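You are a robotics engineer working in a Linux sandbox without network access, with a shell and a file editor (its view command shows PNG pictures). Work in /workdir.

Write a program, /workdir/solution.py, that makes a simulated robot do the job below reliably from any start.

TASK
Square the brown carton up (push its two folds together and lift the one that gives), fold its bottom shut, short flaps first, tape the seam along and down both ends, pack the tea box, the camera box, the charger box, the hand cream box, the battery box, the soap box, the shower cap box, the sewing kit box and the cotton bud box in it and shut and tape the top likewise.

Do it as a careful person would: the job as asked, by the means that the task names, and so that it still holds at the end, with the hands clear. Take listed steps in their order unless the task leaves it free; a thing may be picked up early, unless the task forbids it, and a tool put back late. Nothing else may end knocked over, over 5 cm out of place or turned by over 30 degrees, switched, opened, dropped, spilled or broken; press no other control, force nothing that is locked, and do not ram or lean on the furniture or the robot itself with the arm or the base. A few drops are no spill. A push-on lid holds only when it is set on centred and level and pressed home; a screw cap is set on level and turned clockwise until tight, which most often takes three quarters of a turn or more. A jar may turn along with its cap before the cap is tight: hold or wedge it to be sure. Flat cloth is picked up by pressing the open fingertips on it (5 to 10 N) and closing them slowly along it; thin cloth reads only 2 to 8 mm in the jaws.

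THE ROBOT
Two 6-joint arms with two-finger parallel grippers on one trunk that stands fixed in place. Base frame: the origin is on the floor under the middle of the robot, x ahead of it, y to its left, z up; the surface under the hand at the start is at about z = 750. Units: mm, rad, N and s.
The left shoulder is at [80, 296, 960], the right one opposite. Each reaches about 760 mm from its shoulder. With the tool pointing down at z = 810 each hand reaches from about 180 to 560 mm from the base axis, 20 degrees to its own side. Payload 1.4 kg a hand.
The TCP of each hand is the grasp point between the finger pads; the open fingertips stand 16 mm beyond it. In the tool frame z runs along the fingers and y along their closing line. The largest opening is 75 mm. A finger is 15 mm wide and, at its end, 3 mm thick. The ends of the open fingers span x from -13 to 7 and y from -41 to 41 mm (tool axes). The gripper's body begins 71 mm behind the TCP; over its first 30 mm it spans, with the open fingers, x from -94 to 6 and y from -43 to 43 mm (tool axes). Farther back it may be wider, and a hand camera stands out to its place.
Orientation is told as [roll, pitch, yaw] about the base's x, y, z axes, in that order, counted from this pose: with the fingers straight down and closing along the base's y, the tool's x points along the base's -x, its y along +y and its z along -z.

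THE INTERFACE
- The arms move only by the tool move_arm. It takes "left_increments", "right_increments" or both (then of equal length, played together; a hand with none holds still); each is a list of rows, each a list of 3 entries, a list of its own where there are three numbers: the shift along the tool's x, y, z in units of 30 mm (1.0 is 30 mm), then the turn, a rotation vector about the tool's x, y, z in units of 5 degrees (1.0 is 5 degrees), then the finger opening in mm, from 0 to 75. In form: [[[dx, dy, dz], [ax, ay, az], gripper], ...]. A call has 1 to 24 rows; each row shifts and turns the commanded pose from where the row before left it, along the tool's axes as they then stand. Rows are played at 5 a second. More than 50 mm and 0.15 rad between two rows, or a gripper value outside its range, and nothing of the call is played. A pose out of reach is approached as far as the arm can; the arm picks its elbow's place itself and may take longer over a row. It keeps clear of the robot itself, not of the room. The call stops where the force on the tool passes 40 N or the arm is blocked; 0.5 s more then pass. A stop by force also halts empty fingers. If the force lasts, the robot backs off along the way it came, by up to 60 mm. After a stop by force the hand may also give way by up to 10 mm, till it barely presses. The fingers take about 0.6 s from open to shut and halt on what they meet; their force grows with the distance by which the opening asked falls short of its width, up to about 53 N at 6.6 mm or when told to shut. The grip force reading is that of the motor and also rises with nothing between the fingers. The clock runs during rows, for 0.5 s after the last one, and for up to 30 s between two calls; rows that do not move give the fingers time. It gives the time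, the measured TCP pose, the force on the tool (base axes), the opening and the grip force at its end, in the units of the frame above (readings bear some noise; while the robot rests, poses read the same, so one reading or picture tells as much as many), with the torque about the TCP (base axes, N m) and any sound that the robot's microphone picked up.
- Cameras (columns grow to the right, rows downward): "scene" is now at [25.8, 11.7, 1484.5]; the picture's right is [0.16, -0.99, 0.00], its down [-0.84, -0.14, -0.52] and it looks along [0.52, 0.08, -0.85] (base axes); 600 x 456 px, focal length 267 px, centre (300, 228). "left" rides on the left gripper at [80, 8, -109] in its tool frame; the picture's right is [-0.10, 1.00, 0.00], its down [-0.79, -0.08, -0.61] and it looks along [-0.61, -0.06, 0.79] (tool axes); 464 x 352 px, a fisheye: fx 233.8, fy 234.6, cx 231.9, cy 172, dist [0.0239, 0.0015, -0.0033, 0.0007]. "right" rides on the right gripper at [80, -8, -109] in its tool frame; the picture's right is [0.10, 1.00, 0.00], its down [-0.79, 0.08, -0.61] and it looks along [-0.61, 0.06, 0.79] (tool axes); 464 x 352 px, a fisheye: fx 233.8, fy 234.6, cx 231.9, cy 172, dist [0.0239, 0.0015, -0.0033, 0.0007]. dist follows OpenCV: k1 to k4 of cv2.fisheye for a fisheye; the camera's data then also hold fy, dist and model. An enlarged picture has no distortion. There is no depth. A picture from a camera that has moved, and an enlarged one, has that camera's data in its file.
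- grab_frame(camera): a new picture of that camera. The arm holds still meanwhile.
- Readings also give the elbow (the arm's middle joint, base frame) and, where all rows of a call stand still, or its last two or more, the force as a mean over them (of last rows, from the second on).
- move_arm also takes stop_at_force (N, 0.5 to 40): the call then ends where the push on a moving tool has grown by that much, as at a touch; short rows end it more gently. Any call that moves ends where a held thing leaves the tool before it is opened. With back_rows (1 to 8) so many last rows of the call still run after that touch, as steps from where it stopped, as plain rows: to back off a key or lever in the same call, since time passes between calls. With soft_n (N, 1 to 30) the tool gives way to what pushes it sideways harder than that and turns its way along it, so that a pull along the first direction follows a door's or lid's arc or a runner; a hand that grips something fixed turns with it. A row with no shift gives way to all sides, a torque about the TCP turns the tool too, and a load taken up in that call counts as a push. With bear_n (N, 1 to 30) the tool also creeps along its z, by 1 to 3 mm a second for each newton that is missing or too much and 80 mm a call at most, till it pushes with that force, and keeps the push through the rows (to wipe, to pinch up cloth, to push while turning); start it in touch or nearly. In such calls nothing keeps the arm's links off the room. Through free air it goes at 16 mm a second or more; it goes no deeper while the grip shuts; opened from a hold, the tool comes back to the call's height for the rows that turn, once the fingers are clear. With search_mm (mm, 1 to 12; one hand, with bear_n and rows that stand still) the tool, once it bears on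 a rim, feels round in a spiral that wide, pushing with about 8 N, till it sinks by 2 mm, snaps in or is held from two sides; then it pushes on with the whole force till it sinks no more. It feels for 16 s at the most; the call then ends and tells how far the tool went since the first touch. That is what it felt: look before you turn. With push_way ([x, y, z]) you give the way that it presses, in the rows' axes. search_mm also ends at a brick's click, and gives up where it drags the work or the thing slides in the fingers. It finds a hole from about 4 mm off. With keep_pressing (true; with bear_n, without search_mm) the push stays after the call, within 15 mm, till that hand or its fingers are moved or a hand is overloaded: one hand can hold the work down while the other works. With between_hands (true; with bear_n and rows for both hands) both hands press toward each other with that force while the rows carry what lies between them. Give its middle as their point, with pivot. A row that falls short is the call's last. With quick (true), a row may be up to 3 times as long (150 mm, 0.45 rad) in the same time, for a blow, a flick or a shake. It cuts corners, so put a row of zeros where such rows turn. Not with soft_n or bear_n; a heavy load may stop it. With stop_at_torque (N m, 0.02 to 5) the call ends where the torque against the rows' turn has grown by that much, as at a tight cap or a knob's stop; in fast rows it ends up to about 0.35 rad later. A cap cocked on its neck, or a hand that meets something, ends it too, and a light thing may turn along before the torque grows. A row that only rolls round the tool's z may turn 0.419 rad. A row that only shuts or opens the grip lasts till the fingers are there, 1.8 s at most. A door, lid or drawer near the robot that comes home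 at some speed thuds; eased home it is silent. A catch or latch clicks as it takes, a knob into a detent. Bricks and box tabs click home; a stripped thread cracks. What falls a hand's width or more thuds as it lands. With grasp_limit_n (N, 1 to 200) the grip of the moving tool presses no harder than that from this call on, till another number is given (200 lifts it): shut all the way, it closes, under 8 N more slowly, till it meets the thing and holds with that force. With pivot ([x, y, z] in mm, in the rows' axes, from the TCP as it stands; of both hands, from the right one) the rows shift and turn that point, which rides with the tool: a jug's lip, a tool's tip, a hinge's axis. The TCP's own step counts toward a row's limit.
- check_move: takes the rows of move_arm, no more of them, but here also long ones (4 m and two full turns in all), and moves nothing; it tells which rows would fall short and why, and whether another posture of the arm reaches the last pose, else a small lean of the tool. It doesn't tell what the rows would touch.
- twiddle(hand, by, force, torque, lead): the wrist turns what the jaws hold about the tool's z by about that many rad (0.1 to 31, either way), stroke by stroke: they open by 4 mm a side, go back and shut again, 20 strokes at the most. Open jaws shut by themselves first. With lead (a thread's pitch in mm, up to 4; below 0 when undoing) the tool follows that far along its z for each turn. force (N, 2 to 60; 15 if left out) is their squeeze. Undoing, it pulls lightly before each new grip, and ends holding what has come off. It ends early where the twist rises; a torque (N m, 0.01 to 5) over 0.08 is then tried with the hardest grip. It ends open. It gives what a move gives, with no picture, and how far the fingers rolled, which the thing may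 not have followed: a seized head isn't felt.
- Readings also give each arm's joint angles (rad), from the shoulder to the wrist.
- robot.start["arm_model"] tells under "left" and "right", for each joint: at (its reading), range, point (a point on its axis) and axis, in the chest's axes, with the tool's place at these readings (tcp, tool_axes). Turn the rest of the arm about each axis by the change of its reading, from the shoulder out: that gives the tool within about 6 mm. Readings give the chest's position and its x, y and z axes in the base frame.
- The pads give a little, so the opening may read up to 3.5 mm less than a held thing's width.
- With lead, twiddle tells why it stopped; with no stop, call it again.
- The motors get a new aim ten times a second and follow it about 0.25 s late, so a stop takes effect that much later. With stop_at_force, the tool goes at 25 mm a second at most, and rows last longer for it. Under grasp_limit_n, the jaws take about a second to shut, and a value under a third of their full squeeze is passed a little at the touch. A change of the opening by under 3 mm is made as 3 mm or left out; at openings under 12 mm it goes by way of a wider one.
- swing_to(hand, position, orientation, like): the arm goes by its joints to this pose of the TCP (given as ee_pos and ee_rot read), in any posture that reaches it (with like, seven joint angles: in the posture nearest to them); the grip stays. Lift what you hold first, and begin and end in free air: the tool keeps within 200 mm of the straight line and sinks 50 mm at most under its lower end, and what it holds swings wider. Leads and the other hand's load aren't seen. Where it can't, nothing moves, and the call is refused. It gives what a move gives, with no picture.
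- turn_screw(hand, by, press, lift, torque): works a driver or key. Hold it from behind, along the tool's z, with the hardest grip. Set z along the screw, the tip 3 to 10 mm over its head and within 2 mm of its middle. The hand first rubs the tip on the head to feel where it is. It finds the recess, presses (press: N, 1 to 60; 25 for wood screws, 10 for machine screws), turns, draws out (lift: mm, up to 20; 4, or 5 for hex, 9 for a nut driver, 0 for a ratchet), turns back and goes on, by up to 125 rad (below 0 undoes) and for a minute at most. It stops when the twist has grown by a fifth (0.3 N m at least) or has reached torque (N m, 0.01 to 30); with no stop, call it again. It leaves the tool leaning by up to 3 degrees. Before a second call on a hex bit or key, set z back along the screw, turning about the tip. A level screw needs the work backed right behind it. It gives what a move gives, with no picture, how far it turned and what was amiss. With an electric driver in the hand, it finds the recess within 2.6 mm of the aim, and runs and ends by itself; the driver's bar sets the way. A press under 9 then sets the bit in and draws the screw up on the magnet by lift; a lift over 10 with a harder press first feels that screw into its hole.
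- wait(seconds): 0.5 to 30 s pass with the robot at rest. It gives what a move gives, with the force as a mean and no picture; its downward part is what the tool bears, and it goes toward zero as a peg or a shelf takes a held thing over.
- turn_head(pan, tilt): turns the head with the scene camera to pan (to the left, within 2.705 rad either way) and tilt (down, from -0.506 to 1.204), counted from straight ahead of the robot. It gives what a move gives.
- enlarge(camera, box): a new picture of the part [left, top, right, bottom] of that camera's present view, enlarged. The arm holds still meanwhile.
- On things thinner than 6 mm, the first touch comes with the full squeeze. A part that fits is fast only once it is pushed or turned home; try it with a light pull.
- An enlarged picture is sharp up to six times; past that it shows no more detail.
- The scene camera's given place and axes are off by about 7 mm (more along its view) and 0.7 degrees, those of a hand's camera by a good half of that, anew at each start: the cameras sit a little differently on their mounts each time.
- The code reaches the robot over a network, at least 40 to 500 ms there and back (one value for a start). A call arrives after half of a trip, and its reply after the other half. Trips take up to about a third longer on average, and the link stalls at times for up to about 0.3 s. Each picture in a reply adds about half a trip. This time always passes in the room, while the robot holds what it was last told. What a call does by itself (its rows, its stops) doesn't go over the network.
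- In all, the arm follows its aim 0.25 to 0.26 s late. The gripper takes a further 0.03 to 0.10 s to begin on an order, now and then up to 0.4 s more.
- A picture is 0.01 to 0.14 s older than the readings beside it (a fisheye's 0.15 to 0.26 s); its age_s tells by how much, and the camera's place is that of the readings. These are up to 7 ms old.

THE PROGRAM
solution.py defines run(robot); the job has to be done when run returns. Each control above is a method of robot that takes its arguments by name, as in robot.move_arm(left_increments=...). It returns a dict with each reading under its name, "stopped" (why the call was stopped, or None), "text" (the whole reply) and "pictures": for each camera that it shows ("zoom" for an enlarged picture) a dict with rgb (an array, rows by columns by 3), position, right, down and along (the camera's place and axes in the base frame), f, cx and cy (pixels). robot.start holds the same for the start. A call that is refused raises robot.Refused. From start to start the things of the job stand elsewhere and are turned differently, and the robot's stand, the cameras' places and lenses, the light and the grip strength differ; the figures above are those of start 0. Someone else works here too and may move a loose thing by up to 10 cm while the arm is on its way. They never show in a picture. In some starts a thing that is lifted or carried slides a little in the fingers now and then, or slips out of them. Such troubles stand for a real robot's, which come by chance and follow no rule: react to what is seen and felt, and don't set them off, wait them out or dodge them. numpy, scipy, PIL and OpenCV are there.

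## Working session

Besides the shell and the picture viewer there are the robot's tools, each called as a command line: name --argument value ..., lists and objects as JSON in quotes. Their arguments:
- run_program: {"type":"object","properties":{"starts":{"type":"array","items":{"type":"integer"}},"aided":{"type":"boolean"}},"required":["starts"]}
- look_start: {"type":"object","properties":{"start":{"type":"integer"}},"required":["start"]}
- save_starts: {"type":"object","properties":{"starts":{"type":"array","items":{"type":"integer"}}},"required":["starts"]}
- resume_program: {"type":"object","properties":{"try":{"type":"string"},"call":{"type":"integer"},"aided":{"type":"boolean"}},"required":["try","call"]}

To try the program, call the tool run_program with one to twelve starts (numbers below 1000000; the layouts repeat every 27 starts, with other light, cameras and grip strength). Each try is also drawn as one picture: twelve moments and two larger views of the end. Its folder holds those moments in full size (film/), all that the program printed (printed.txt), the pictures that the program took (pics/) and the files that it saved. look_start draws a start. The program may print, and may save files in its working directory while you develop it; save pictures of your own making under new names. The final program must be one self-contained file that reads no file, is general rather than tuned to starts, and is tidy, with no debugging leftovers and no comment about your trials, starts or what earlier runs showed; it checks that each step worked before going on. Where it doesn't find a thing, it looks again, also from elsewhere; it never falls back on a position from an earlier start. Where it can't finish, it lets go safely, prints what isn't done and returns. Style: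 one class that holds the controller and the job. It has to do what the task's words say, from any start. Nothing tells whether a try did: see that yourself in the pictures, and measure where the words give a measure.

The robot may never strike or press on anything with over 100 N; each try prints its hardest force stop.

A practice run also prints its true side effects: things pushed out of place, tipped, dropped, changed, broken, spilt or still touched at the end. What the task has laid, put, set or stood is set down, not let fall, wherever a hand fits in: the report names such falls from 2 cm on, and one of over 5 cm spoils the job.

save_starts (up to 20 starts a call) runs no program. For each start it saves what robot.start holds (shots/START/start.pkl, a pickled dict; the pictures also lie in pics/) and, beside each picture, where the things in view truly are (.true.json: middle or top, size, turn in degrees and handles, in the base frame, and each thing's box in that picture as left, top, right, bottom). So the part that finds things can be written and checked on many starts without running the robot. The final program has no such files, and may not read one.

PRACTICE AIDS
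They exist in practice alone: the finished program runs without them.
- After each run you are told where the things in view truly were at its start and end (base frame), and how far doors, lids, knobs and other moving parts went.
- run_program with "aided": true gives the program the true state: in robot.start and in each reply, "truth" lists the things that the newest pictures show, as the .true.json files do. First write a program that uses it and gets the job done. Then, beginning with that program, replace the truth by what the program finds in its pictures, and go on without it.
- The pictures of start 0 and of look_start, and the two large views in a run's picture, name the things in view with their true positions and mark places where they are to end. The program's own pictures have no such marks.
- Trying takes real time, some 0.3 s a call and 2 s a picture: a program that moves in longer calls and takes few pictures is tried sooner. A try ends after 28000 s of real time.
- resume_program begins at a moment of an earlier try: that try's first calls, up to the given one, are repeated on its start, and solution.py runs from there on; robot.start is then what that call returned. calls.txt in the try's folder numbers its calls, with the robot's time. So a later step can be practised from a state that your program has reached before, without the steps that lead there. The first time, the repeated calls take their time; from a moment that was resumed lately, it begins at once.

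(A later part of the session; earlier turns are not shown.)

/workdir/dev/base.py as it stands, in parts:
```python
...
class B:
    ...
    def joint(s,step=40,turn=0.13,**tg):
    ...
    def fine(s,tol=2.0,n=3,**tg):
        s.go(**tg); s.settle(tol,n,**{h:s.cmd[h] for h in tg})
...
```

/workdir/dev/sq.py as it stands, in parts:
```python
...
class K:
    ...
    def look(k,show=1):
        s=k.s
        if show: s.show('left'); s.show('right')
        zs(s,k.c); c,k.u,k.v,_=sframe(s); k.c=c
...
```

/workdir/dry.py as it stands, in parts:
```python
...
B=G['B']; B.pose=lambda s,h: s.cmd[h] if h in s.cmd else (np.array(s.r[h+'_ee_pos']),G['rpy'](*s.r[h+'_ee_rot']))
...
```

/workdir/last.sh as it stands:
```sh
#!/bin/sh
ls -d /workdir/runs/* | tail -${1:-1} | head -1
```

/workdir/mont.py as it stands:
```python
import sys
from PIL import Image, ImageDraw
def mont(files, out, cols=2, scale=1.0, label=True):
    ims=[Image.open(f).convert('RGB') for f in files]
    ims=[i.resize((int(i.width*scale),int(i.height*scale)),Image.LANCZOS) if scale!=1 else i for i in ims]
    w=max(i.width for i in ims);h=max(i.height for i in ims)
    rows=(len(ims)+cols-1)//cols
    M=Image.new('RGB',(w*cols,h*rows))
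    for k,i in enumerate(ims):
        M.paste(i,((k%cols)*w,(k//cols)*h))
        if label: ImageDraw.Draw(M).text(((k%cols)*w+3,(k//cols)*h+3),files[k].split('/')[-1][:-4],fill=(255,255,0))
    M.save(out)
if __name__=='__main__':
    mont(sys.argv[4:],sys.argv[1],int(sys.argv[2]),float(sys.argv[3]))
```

View /workdir/tmp/a.png

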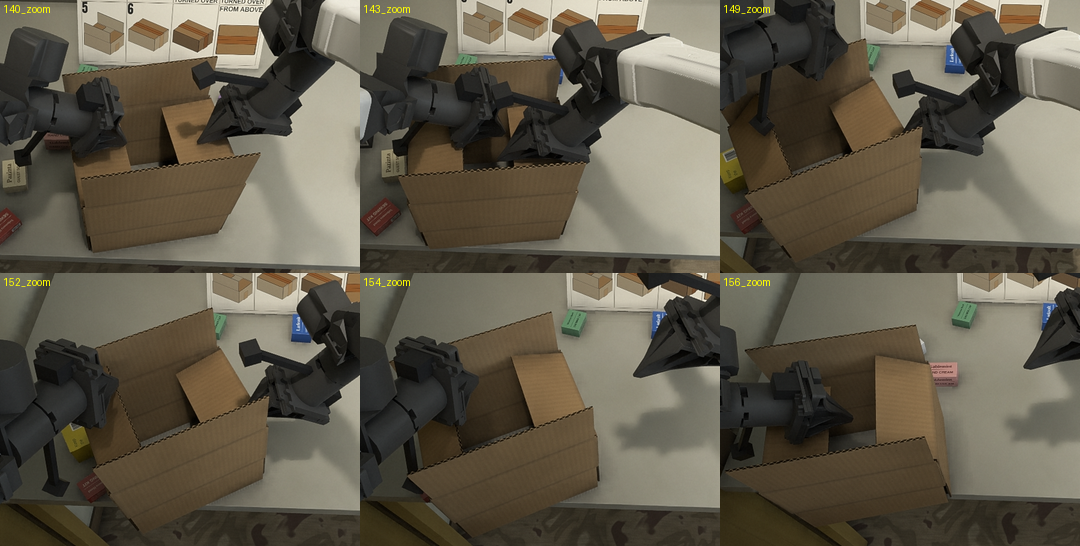

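```bash
cd /workdir; ls dev; cat dev/base.py
```

```text
__pycache__
base.py
e1.py
gun.py
ik.py
kin.py
mk.sh
sq.py
vis.py
import numpy as np, pickle, json, time, os, glob
from scipy.spatial.transform import Rotation as Rot
from ik import ik, L1, L2, A2, LO, HI
from vis import proj, ray, hit
np.set_printoptions(precision=1,suppress=True,linewidth=170)
R0=np.diag([-1.,1,-1])
def rpy(r,p,y): return Rot.from_euler('xyz',[r,p,y]).as_matrix()@R0
def deg(r,p,y): return rpy(*np.radians([r,p,y]))
def torpy(R): return Rot.from_matrix(R@R0).as_euler('xyz',suppress_warnings=True) if 0 else Rot.from_matrix(R@R0).as_euler('xyz')
def rv(v): return Rot.from_rotvec(v).as_matrix()
def logR(R): return Rot.from_matrix(R).as_rotvec()
def V(*a): return np.array(a,float)
def unit(v): return np.asarray(v,float)/np.linalg.norm(v)
def axes(z,y):
    z=unit(z); y=unit(y-z*(z@y)); return np.c_[np.cross(y,z),y,z]
Z=V(0,0,1)
def fk(h,q):
    sg=1 if h=='left' else -1
    az=-sg*q[0]; e=q[2]-A2; phi=q[1]+q[2]+q[3]-np.pi/2
    r=20+L1*np.sin(q[1])+L2*np.sin(q[1]+e)+74*np.cos(phi); z=L1*np.cos(q[1])+L2*np.cos(q[1]+e)-74*np.sin(phi)
    R=Rot.from_euler('ZYZX',[az,phi,0,0][:3]).as_matrix() if 0 else rv(V(0,0,az))@rv(V(0,phi,0))@rv(V(0,0,sg*(q[4]-np.pi/2)))@np.array([[0,0,1.],[0,1,0],[-1,0,0]])@rv(V(0,0,-sg*q[5]))
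    return V(60.2+r*np.cos(az),300*sg+r*np.sin(az),960.1+z)+166.3*R[:,2]+44*R[:,0],R
def tip(p,R): return (np.array(p,float)-17*R[:,2],R)
class B:
    def __init__(s,robot,resume=None):
        s.robot=robot; s.r=robot.start; s.cmd={}; s.grip={}; s.T={}; s.n=0; s.mem={}
        s.note(s.r); s.n=0
        for h in ('left','right'):
            s.cmd[h]=s.pose(h); s.grip[h]=min(75,s.r[h+'_opening'])
        if 'scene' in s.r['pictures']: s.mem['cam']={k:v for k,v in s.r['pictures']['scene'].items() if k!='rgb'}
        if resume:
            s.cmd,s.grip,s.mem,s.n,s.T=pickle.load(open(glob.glob(f'/workdir/runs/{resume[0]:03d}_*/ck_{resume[1]}.pkl')[0],'rb'))
    def ck(s,tag=''):
        pickle.dump((s.cmd,s.grip,s.mem,s.n,s.T),open(f'ck_{s.n}.pkl','wb')); print('--ck',s.n,tag,'t',s.r['t'])
    def note(s,r):
        s.n+=1
        if 'left_ee_pos' in r: s.r=r
        for t in r.get('truth') or []: s.T[t['name']]=t
        return r
    def pose(s,h): return np.array(s.r[h+'_ee_pos']),rpy(*s.r[h+'_ee_rot'])
    def q(s,h): return np.array(s.r[h+'_joint angles'])[[0,1,3,4,5,6]]
    def show(s,h,tag=''):
        p,R=s.pose(h); c,C=s.cmd[h]
        print(f"{tag} {h[0]} p={p} err={p-c} {np.degrees(logR(R@C.T))} F={s.r[h+'_wrist_force']} op={s.r[h+'_opening']}")
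    def rows(s,h,seq):
        p0,Q0=s.cmd[h]; out=[]
        for p,R,g in seq:
            out.append([list(map(float,Q0.T@(p-p0)/30)),list(map(float,logR(Q0.T@R)/np.radians(5))),float(g)]); p0,Q0=p,R
        return out
    def play(s,seqs,opts={}):
        n=max(map(len,seqs.values()))
        seqs={h:v+[v[-1]]*(n-len(v)) for h,v in seqs.items()}
        for h,v in seqs.items():
            q,m=ik(h,np.array([w[0] for w in v]),np.array([w[1] for w in v]))
            if m.min()<0: k=m.argmin(); raise RuntimeError(f'unreachable {h} row {k}/{n} {v[k][0]} q={np.degrees(q[k])} m={m[k]:.2f}')
        rows={h:s.rows(h,v) for h,v in seqs.items()}
        for i in range(0,n,24):
            r=s.note(s.robot.move_arm(**{h+'_increments':rows[h][i:i+24] for h in seqs},**opts))
            if r['stopped']: break
        for h,v in seqs.items():
            s.cmd[h]=v[-1][:2]; s.grip[h]=v[-1][2]
            if r['stopped']: print('STOP',r['stopped']); s.cmd[h]=s.pose(h)
        return r
    def fill(s,h,v):
        v=v if isinstance(v,list) else [v]
        p,R=s.cmd[h]; g=s.grip[h]; W=[(p,R,g)]
        for w in v:
            w=tuple(w)+(None,)*(3-len(w))
            p=p if w[0] is None else np.array(w[0],float); R=R if w[1] is None else w[1]; g=g if w[2] is None else w[2]
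            W.append((p,R,g))
        return W
    def go(s,step=30,turn=0.12,opts={},**tg):
        W={h:s.fill(h,v) for h,v in tg.items()}
        seqs={h:[] for h in W}
        for i in range(1,max(map(len,W.values()))):
            seg={h:(w[min(i-1,len(w)-1)],w[min(i,len(w)-1)]) for h,w in W.items()}
            n=max(max(1,int(np.ceil(np.linalg.norm(b[0]-a[0])/step-1e-6)),int(np.ceil(np.linalg.norm(logR(a[1].T@b[1]))/turn)),3 if abs(a[2]-b[2])>1 else 1) for a,b in seg.values())
            for h,(a,b) in seg.items():
                w=logR(a[1].T@b[1]); seqs[h]+=[(a[0]+(b[0]-a[0])*k/n,a[1]@rv(w*k/n),b[2]) for k in range(1,n+1)]
        return s.play(seqs,opts)
    def joint(s,step=40,turn=0.13,**tg):
        seqs={}
        for h,v in tg.items():
            W=s.fill(h,v); seqs[h]=[]
            for a,b in zip(W,W[1:]):
                qa,qb=ik(h,*a[:2])[0],ik(h,*b[:2])[0]
                if ik(h,*b[:2])[1]<0: raise RuntimeError(f'unreachable {h} {b[0]} {np.degrees(qb)}')
                P=[fk(h,qa+(qb-qa)*k/20) for k in range(21)]
                n=max(1,int(np.ceil(20*max(max(np.linalg.norm(u[0]-w[0])/step,np.linalg.norm(logR(u[1].T@w[1]))/turn) for u,w in zip(P,P[1:])))))
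                seqs[h]+=[fk(h,qa+(qb-qa)*k/n)+(b[2],) for k in range(1,n+1)]
        return s.play(seqs)
    def settle(s,tol=2.0,n=3,**want):
        for _ in range(n):
            new={}
            for h,(p,R) in want.items():
                q,Q=s.pose(h); e=p-q; w=logR(R@Q.T)
                if np.linalg.norm(e)>tol or np.linalg.norm(w)>0.02: new[h]=(s.cmd[h][0]+0.8*e,rv(0.8*w)@s.cmd[h][1])
            if not new: break
            s.go(**new)
    def fine(s,tol=2.0,n=3,**tg):
        s.go(**tg); s.settle(tol,n,**{h:s.cmd[h] for h in tg})
    def by(s,h,d): return (s.cmd[h][0]+np.asarray(d,float),)
    def pic(s,c='scene'):
        p=s.note(s.robot.grab_frame(camera=c))['pictures'][c]
        if c=='scene': s.mem['cam']={k:v for k,v in p.items() if k!='rgb'}
        return p
    def zoom(s,box,c='scene'): return s.note(s.robot.enlarge(camera=c,box=[int(b) for b in box]))['pictures']['zoom']
    def zo(s,P,w):
        if 'cam' not in s.mem: s.pic()
        u=proj(s.mem['cam'],P); u=np.clip(u,[w,w*.76],[600-w,456-w*.76]); return s.zoom([u[0]-w,u[1]-w*.76,u[0]+w,u[1]+w*.76])
    def wait(s,t): return s.note(s.robot.wait(seconds=t))
    def truth(s,*keys):
        for n,t in s.T.items():
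            if any(k in n for k in keys): print('   ',n,{k:v for k,v in t.items() if k not in('name','moves','shut_open','box','size')})
    def ang(s):
        print('   ',{''.join(w[0] for w in n.replace('brown carton ','').replace('back','Back').split()):t['now'] for n,t in sorted(s.T.items()) if 'now' in t}, [s.T['brown carton'][k] for k in('centre','yaw','tilt')] if 'brown carton' in s.T else None); s.T={k:v for k,v in s.T.items() if 'carton ' not in k}
def lookpose(h,cam,target,up=Z):
    """tool pose that puts the hand camera at cam, looking at target (camera upside down as usual)"""
    sg=1 if h=='left' else -1
    al=unit(V(-.61,-.06*sg,.79)); rt=V(-.1*sg,1,0); rt=unit(rt-al*(al@rt)); Ct=np.c_[rt,np.cross(al,rt),al]
    d=unit(np.asarray(target,float)-cam); r=unit(np.cross(up,d)); R=np.c_[r,np.cross(d,r),d]@Ct.T
    return np.asarray(cam,float)-R@V(80,8*sg,-109),R
KP=V(80,80,80,10,10,10)*1000
def jac(h,q,pt):
    """d(world point fixed in the tool)/dq, and d(rotation)/dq"""
    p,R=fk(h,q); J=np.zeros((3,6)); W=np.zeros((3,6))
    for i in range(6):
        d=np.zeros(6); d[i]=1e-4; p1,R1=fk(h,q+d); J[:,i]=(p1+R1@pt-p-R@pt)/1e-4; W[:,i]=logR(R1@R.T)/1e-4
    return J,W
def loaded(h,pose,*loads):
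    """command that holds the pose while the tool exerts each (force, tool point)"""
    q,m=ik(h,*pose[:2])
    if m<0: raise RuntimeError(f'unreachable {h} {pose[0]} {np.degrees(q)}')
    return fk(h,q+sum(jac(h,q,np.asarray(pt,float))[0].T@np.asarray(F,float) for F,pt in loads)/KP)
def frame(s):
    t=s.T['brown carton']; y=np.radians(t['yaw']); u=V(np.cos(y),np.sin(y),0); v=np.cross(Z,u)
    O=V(*t['centre'][:2],750)
    return O,u,v,lambda a,b,c: O+a*u+b*v+c*Z
```

```bash
cd /workdir; cat dev/sq.py; cat dev/gun.py; cat dev/e1.py; cat show.sh; cat dev/mk.sh
```

```text
def edge(P,u,v,h,lean,o,x,z,F,W=-10,k=.35):
    e=np.radians(lean); d=u if h=='left' else -u
    y=d*np.cos(e)+Z*np.sin(e); R=axes(d*np.sin(e)-Z*np.cos(e)+k*v,y*(-1 if h=='left' else 1))
    lead=P(x,W,z+(6+o)*np.sin(e)); pt=R.T@(y*(3+o/2))+V(0,0,17)
    return loaded(h,(lead-R@pt,R),(F,pt))+(o,)
def sq(h,C,u,beta,phi,F=0,half=122,cam=-1,o=50):
    d=u if h=='left' else -u; v=np.cross(Z,u); p=np.radians(phi); c=[]
    for b in np.radians(np.arange(beta[0],beta[1]+1,2)):
        w=v*np.cos(p)-Z*np.sin(p); z=d*np.cos(b)+w*np.sin(b); x=cam*(d*np.sin(b)-w*np.cos(b))
        R=np.c_[x,np.cross(z,x),z]; c.append((C-d*half-19*z,R))
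    best=max(c,key=lambda w:min(.25,ik(h,*w)[1]))
    return loaded(h,best,(F*d,V(0,0,17)))+(o,)
def both(*a,**k): return {h:sq(h,*a,**k) for h in('left','right')}
def seq(L): return {h:[w[h] for w in L] for h in L[0]}
def turn(s,C0,u,C1,p0,p1,b=(33,41),F=7,lift=70):
    s.joint(**both(C0+V(0,0,100),u,(45,65),(p0+45)/2,half=180))
    s.go(**both(C0,u,(41,50),p0,half=155))
    s.go(step=10,**both(C0,u,b,p0,F))
    s.show('left'); s.show('right'); s.pic(); s.ang()
    L=[]
    for k in np.linspace(0,1,9)[1:]:
        L.append(both(C0+(C1-C0)*k+Z*lift*np.sin(np.pi*k)**.6,u,b,p0+(p1-p0)*np.clip(k*1.25-.125,0,1),F))
    for w in L:
        s.go(step=10,**w); s.show('left'); s.show('right'); s.zo(C0,100); s.ang()
    s.go(step=10,**both(C1,u,b,p1,half=150)); s.pic(); s.ang()
def cframe(c,yaw,phi):
    """squared carton: frame (origin = middle of the far edge on the table), axes u, v(tube, toward far end), w(front->back wall)"""
    y=np.radians(yaw); p=np.radians(phi); v0=V(np.cos(y),np.sin(y),0); u=np.cross(v0,Z)
    return V(c[0],c[1],750),u,v0*np.cos(p)-Z*np.sin(p),v0*np.sin(p)+Z*np.cos(p)
def pinch(E,yaw,phi,p0,sh=77,h=92,depth=30,dz=0,out=0):
    O,u,v,w=cframe(E,yaw,phi); a=np.radians(sh); t=u*np.cos(a)+w*np.sin(a); n=np.cross(v,t)
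    p=O+u*122+t*h+w*4-v*(270-depth+out)+Z*dz; b=np.radians(p0)
    z=v*np.cos(b)-t*np.sin(b); return p,axes(z,-n)
def sframe(s):
    """standing carton: centre at hinge height of the short flaps on top, u (right), v (away)"""
    t=s.T['brown carton']; y=np.radians(t['yaw']); u=V(np.cos(y),np.sin(y),0); v=np.cross(Z,u)
    if v[0]<0: u,v=-u,-v
    c=V(*t['centre'])+v*86+Z*46.6
    return c,u,v,lambda a,b,h: c+a*u+b*v+h*Z
def aim(h,p,z0,x0,fw=None,m=.1):
    """fingertip at p, tool along z0 tilted away from the arm's base as little as reach allows"""
    r=unit((p-V(60,300 if h=='left' else -300,0))*V(1,1,0)) if fw is None else fw
    for k in np.arange(0,3,.03):
        z=unit(unit(z0)+k*r); x=unit(x0-z*(z@x0)); w=tip(p,np.c_[x,np.cross(z,x),z])
        if ik(h,*w)[1]>m: return w
    raise RuntimeError(f'no aim {h} {p}')
_g=np.radians(np.arange(-72,73,6.)); GRID=np.stack(np.meshgrid(_g,_g,_g),-1).reshape(-1,3); GRID=GRID[np.linalg.norm(GRID,axis=1)<1.3]; GROT=Rot.from_rotvec(GRID).as_matrix()
def reach(h,W,w=(1,1,1),m=.1,pt=V(0,0,17)):
    """W: [(point, R)]; least turn (in tool axes, weights w) of all R so that all are in reach"""
    M=np.min([ik(h,p-(R@GROT)@pt,R@GROT)[1] for p,R in W],0)
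    k=np.argmin(np.linalg.norm(GRID*w,axis=1)+20*np.maximum(m-M,0)); print('reach',h,np.degrees(GRID[k]),round(M[k],2))
    return [(p-R@GROT[k]@pt,R@GROT[k]) for p,R in W]
def zx(z,x): z=unit(z); x=unit(x-z*(z@x)); return np.c_[x,np.cross(z,x),z]
def zs(s,c,w=130):
    s.zo(c,w); T=dict(s.T); s.ang(); s.T=T
    for t in s.T.values(): t.pop('now',0)
rad=np.radians; sn=lambda a:np.sin(rad(a)); cs=lambda a:np.cos(rad(a)); H=('left','right')
class K:
    """standing carton seen from above; origin at the middle, level of the short flaps' hinges"""
    def __init__(k,s): k.s=s
    def set(k,c,yaw): k.c=np.array(c,float); k.v=V(cs(yaw),sn(yaw),0); k.u=np.cross(k.v,Z)
    def look(k,show=1):
        s=k.s
        if show: s.show('left'); s.show('right')
        zs(s,k.c); c,k.u,k.v,_=sframe(s); k.c=c
    def P(k,a,b,z): return k.c+a*k.u+b*k.v+z*Z
    def T(k,h,p,z,x,o=0,w=(1,1,1)): return reach(h,[(p,zx(z,x))],w,.04)[0]+(o,)
    def Ls(k,a,b,z,l=45,o=0): return k.T('left',k.P(a,b,z),k.u*sn(l)-Z*cs(l),-k.u,o)
    def Ro(k,a,b,z,l=45,o=0): return k.T('right',k.P(a,b,z),-k.u*sn(l)-Z*cs(l),k.u,o)
    def Rs(k,a,b,z,l=30): return k.T('right',k.P(a,b,z),-k.u*sn(l)-Z*cs(l),-k.u)
    def Lb(k,be,dz=0,a=-80):
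        d=unit(k.u+k.v)*cs(25)-Z*sn(25); return k.T('left',k.P(a,84-88*sn(be),4+88*cs(be)+dz)+35*d,d,-Z)
    def Rf(k,a,b,z,l=0): return k.T('right',k.P(a,b,z),k.v*sn(l)-Z*cs(l),-k.v)
TG=axes(V(0,0,-1),V(0,-1,0))
ROLLER=V(208,-33,0)
def gpose(roller,trav,lean):
    trav=np.radians(trav)
    d=V(np.cos(trav),np.sin(trav),0); l=np.radians(lean)
    a=-V(0,0,1)*np.cos(l)-d*np.sin(l); b=-d*np.cos(l)+V(0,0,1)*np.sin(l)
    G=np.c_[a,b,np.cross(a,b)]
    return roller-G@ROLLER,G@TG
GW=(V(0,0,5.0),V(75,-15,0))
def gcmd(roller,trav,lean,F=(0,0,0)): return loaded('right',gpose(np.asarray(roller,float),trav,lean),GW,(F,TG.T@ROLLER))
def groller(s): p,R=s.pose('right'); return p+R@TG.T@ROLLER
def run(robot):
    s=B(robot,(37,100)); k=K(s); k.set((427,-78,932),15); Ls,Rs,Lb,Rf=k.Ls,k.Rs,k.Lb,k.Rf
    s.joint(left=Ls(-200,0,110),right=Rs(200,0,110,40)); s.fine(left=Ls(-130,0,55),right=Rs(130,0,55,35))
    s.go(step=10,left=[Ls(-77,0,45),Ls(-60,0,15),Ls(-60,0,-15),Ls(-85,15,-22,55)],right=[Rs(77,0,45),Rs(60,0,15),Rs(55,0,-10,25),Rs(30,-30,-3,25)]); k.look(); s.ck()
    s.go(step=10,right=[Rs(-55,-33,-3,25),Rs(-55,-33,-25,34)]); k.look(); s.ck()
    s.go(left=[Ls(-150,10,30,55),Ls(-170,20,120,55)]); s.joint(left=Lb(0,40)); s.fine(left=Lb(0,12)); k.look(); s.ck()
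    s.go(step=10,left=[Lb(be,-8) for be in (0,15,30,45)]); k.look(); s.ck()
    s.go(right=[Rs(-20,-33,40),Rs(60,-33,130),Rs(120,-100,140)]); k.look()
    s.go(step=10,left=[Lb(60,-8),Ls(-60,30,10,55),Ls(-60,30,-40,55)]); k.look(); s.ck()
#!/bin/sh
# show.sh [skip] [cols] [scale]
cd /workdir; d=$(./last.sh); grep -v ^reach $d/log.txt | cut -c1-240; python3 mont.py tmp/a.png ${2:-4} ${3:-0.6} $(ls $d/pics/*.png | tail -n +$((${1:-0}+1)))
#!/bin/sh
# loader for development runs: the program is the given files, run in order
cat > /workdir/solution.py <<EOT
import sys, traceback
sys.path.insert(0, '/workdir/dev')
_log = open('log.txt', 'w', buffering=1)
_G = {'__name__': 'exp'}
for _f in "$*".split():
    _src = open('/workdir/' + _f).read()
    open('src_' + _f.split('/')[-1], 'w').write(_src)
    exec(compile(_src, _f, 'exec'), _G)
def run(robot):
    out = sys.stdout
    sys.stdout = _log
    try:
        _G['run'](robot)
    except Exception:
        traceback.print_exc(file=_log); print(traceback.format_exc()[-600:], file=out)
    sys.stdout = out
EOT
```

```bash
cd /workdir
cat > dev/e1.py <<'E'
def run(robot):
    s=B(robot,(38,116)); k=K(s); k.set((430,-79,932),15); Ls,Rs,Lb,Rf=k.Ls,k.Rs,k.Lb,k.Rf
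    s.joint(left=Ls(-220,30,130),right=Rs(100,-30,160,36)); s.go(right=Rs(-55,-30,120,36)); s.fine(right=Rs(-55,-30,60,36)); k.look(); s.ck()
    s.go(step=10,right=Rs(-55,-30,-2,36)); k.look(); s.ck()
    s.joint(left=Lb(0,50)); s.fine(left=Lb(0,15)); k.look(); s.ck()
    s.go(step=10,left=[Lb(be,-8) for be in (0,15,30,45)]); k.look(); s.ck()
    s.go(right=[Rs(-45,-35,60,36),Rs(20,-40,140,36),Rs(120,-100,150,36)]); k.look(); s.ck()
E
python3 dry.py 1 | tail -30; cat dry.py
```

```text
reach left [0. 0. 0.] 0.35
reach right [-18.   0.   0.] 0.06
reach right [0. 0. 0.] 0.06
reach right [0. 0. 0.] 0.31
reach right [0. 0. 0.] 0.39
reach left [0. 0. 0.] 1.19
reach left [0. 0. 0.] 1.31
reach left [0. 0. 0.] 1.24
reach left [0. 0. 0.] 1.16
reach left [0. 0. 0.] 1.08
reach left [0. 0. 0.] 1.0
reach right [0. 0. 0.] 0.3
reach right [-6.  6.  6.] 0.04
reach right [-18.  -6.   0.] 0.04
dry ok
"""kinematic dry run of the loader's files (no physics): finds unreachable poses"""
import sys,os,re,pickle,numpy as np
sys.path.insert(0,'/workdir/dev'); os.makedirs('/workdir/tmp/dry',exist_ok=True); os.chdir('/workdir/tmp/dry')
G={'__name__':'exp'}
for f in re.search(r'in "(.*)"\.split',open('/workdir/solution.py').read()).group(1).split(): exec(compile(open('/workdir/'+f).read(),f,'exec'),G)
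class R:
    start=pickle.load(open(f'/workdir/shots/{sys.argv[1] if len(sys.argv)>1 else 1}/start.pkl','rb'))
    def __getattr__(s,n): return lambda **k: dict(s.start,stopped=None,text='',truth=[],pictures=dict(s.start['pictures'],zoom=s.start['pictures']['scene']))
B=G['B']; B.pose=lambda s,h: s.cmd[h] if h in s.cmd else (np.array(s.r[h+'_ee_pos']),G['rpy'](*s.r[h+'_ee_rot']))
B.show=B.ang=B.ck=B.truth=lambda *a,**k:None
G['run'](R()); print('dry ok')
```

resume_program --try "runs/038_start1" --call 116 --aided true

```text
start 1: the program ran to its end; ended at 177 s after 19 calls; force stops 0; side effects: post carton back bottom is still touched; picture: runs/043_start1/film.png
truly, at the start (base frame, mm): brown carton middle [470.0, -60.0, 752.0], turned -90.0 degrees; tea box middle [409.0, 318.0, 773.0], turned -147.0 degrees; brown carton inside top [425.0, -60.0, 838.0], turned -90.0 degrees; camera box middle [517.0, 304.0, 772.0], turned 94.0 degrees; charger box middle [616.0, 211.0, 767.0], turned -134.0 degrees; hand cream box middle [540.0, 130.0, 768.0], turned -87.0 degrees; battery box middle [711.0, -104.0, 764.0], turned -3.0 degrees; soap box middle [449.0, 214.0, 762.0], turned 11.0 degrees; shower cap box middle [713.0, 95.0, 762.0], turned -14.0 degrees; sewing kit box middle [340.0, 221.0, 760.0], turned 140.0 degrees; cotton bud box middle [660.0, -239.0, 761.0], turned 65.0 degrees; blue tape gun middle [488.0, -461.0, 779.0], turned 2.0 degrees; brown carton back bottom flap middle [376.0, -230.0, 762.0], turned to 0.0 degrees (shut 90.0, open 0.0); brown carton left bottom flap middle [380.0, -25.0, 759.0], turned to 0.0 degrees (shut 90.0, open 0.0); brown carton left wall middle [470.0, -25.0, 759.0], turned to 2.0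 degrees (shut 90.0, open 0.0); brown carton front bottom flap middle [376.0, -60.0, 752.0], turned to 0.0 degrees (shut 90.0, open 0.0)
truly, at the end (base frame, mm): brown carton middle [321.0, -115.0, 886.0], turned -75.0 degrees; tea box middle [409.0, 318.0, 773.0], turned -147.0 degrees; brown carton inside top [404.0, -92.0, 931.0], turned -75.0 degrees; camera box middle [517.0, 304.0, 772.0], turned 94.0 degrees; charger box middle [616.0, 211.0, 767.0], turned -134.0 degrees; hand cream box middle [540.0, 130.0, 768.0], turned -87.0 degrees; battery box middle [711.0, -104.0, 764.0], turned -3.0 degrees; soap box middle [449.0, 214.0, 762.0], turned 11.0 degrees; shower cap box middle [713.0, 95.0, 762.0], turned -14.0 degrees; sewing kit box middle [340.0, 221.0, 760.0], turned 140.0 degrees; cotton bud box middle [660.0, -239.0, 761.0], turned 65.0 degrees; brown carton back bottom flap middle [485.0, -75.0, 980.0], turned to 6.0 degrees (shut 90.0, open 0.0); brown carton left bottom flap middle [383.0, -15.0, 951.0], turned to 65.9 degrees (shut 90.0, open 0.0); brown carton back wall middle [489.0, -74.0, 886.0], turned to 91.4 degrees (shut 90.0, open 0.0); brown carton front bottom flap middle [320.0, -115.0, 980.0], turned to -1.4 degrees (shut 90.0, open 0.0); brown carton left wall middle [374.0, 23.0, 886.0], turned to 88.6 degrees (shut 90.0, open 0.0)
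truly, parts that move: brown carton back bottom flap turns from 90 (shut) to 0 (open) degrees: 0 at the start, -1.5 to 9.8 on the way, 6 at the end; brown carton left bottom flap turns from 90 (shut) to 0 (open) degrees: 0 at the start, 0 to 88.3 on the way, 65.9 at the end; brown carton left wall turns from 90 (shut) to 0 (open) degrees: 2 at the start, 2 to 89.1 on the way, 88.6 at the end; brown carton front bottom flap turns from 90 (shut) to 0 (open) degrees: 0 at the start, -1.5 to 0 on the way, -1.4 at the end; brown carton right bottom flap turns from 90 (shut) to 0 (open) degrees: 70.5 at the start, 70.5 to 80.2 on the way, 80.2 at the end; brown carton right wall turns from 90 (shut) to 0 (open) degrees: 87.7 at the start, 87.7 to 87.7 on the way, 87.7 at the end; brown carton back wall turns from 90 (shut) to 0 (open) degrees: 90.9 at the start, 90.9 to 91.4 on the way, 91.4 at the end
```

```bash
cd /workdir; ./show.sh 0 3 0.7
```

```text
 l p=[ 397.2  151.3 1071.1] err=[-1.7 -1.6 -2.9] [0.8 0.3 0.7] F=[-3.8, -1.2, -2.0] op=0.0
 r p=[ 388.9  -43.1 1004.3] err=[-1.4  0.6 -0.7] [0.4 1.4 0.4] F=[2.1, 0.0, 0.1] op=0.0
    {'Bbf': -1.5, 'fbf': -1.5, 'lbf': 65.9, 'lw': 87.7, 'rbf': 70.5, 'rw': 87.7} [[347.0, -101.0, 886.0], -75.0, 90]
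--ck 124  t 163.7
 l p=[ 397.2  151.3 1071.1] err=[-1.7 -1.6 -2.9] [0.8 0.3 0.7] F=[-3.7, -1.2, -3.2] op=0.0
 r p=[389.8 -42.4 961.3] err=[ 0.4  0.6 16.9] [ 0.8 -1.1  0.1] F=[0.4, -0.8, 5.0] op=0.0
    {'Bbf': -1.5, 'fbf': -1.5, 'lbf': 88.3, 'lw': 87.7, 'rbf': 80.2} [[347.0, -101.0, 886.0], -75.0, 90]
--ck 126  t 165.9
 l p=[ 504.4   12.  1030.4] err=[ 0.4  0.7 -0.7] [ 0.7  0.5 -0.1] F=[0.0, 0.6, 1.8] op=0.0
 r p=[389.6 -42.  961.2] err=[ 0.2  1.  16.8] [ 0.8 -1.1  0.1] F=[-0.2, -0.6, 3.7] op=0.0
    {'Bbf': -1.5, 'fbf': -1.5, 'lbf': 88.3, 'lw': 87.7, 'rbf': 80.2} [[347.0, -101.0, 886.0], -75.0, 90]
--ck 131  t 171.2
 l p=[ 470.3    1.3 1019.6] err=[25.8  5.3 36.4] [-2.7 -6.6  3.6] F=[5.4, 0.3, 4.6] op=0.0
 r p=[389.4 -42.  961.3] err=[-0.   1.  16.9] [ 0.9 -1.   0.1] F=[0.0, -0.9, 3.1] op=0.0
    {'Bbf': 9.8, 'Bw': 90.9, 'fbf': -1.4, 'lbf': 88.1, 'lw': 89.1} [[330.0, -110.0, 886.0], -75.0, 90]
--ck 133  t 174.3
 l p=[ 467.5   -3.7 1020.1] err=[23.   0.3 36.9] [-3.  -6.7  3. ] F=[4.0, -0.9, 5.0] op=0.0
 r p=[ 346.4 -235.3 1102.1] err=[2.3 2.1 4.8] [ 0.8  0.3 -0. ] F=[1.4, 0.8, 0.4] op=0.0
    {'Bbf': 6.0, 'Bw': 91.4, 'fbf': -1.4, 'lbf': 65.9, 'lw': 88.6} [[321.0, -115.0, 886.0], -75.0, 90]
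--ck 135  t 177.2
```

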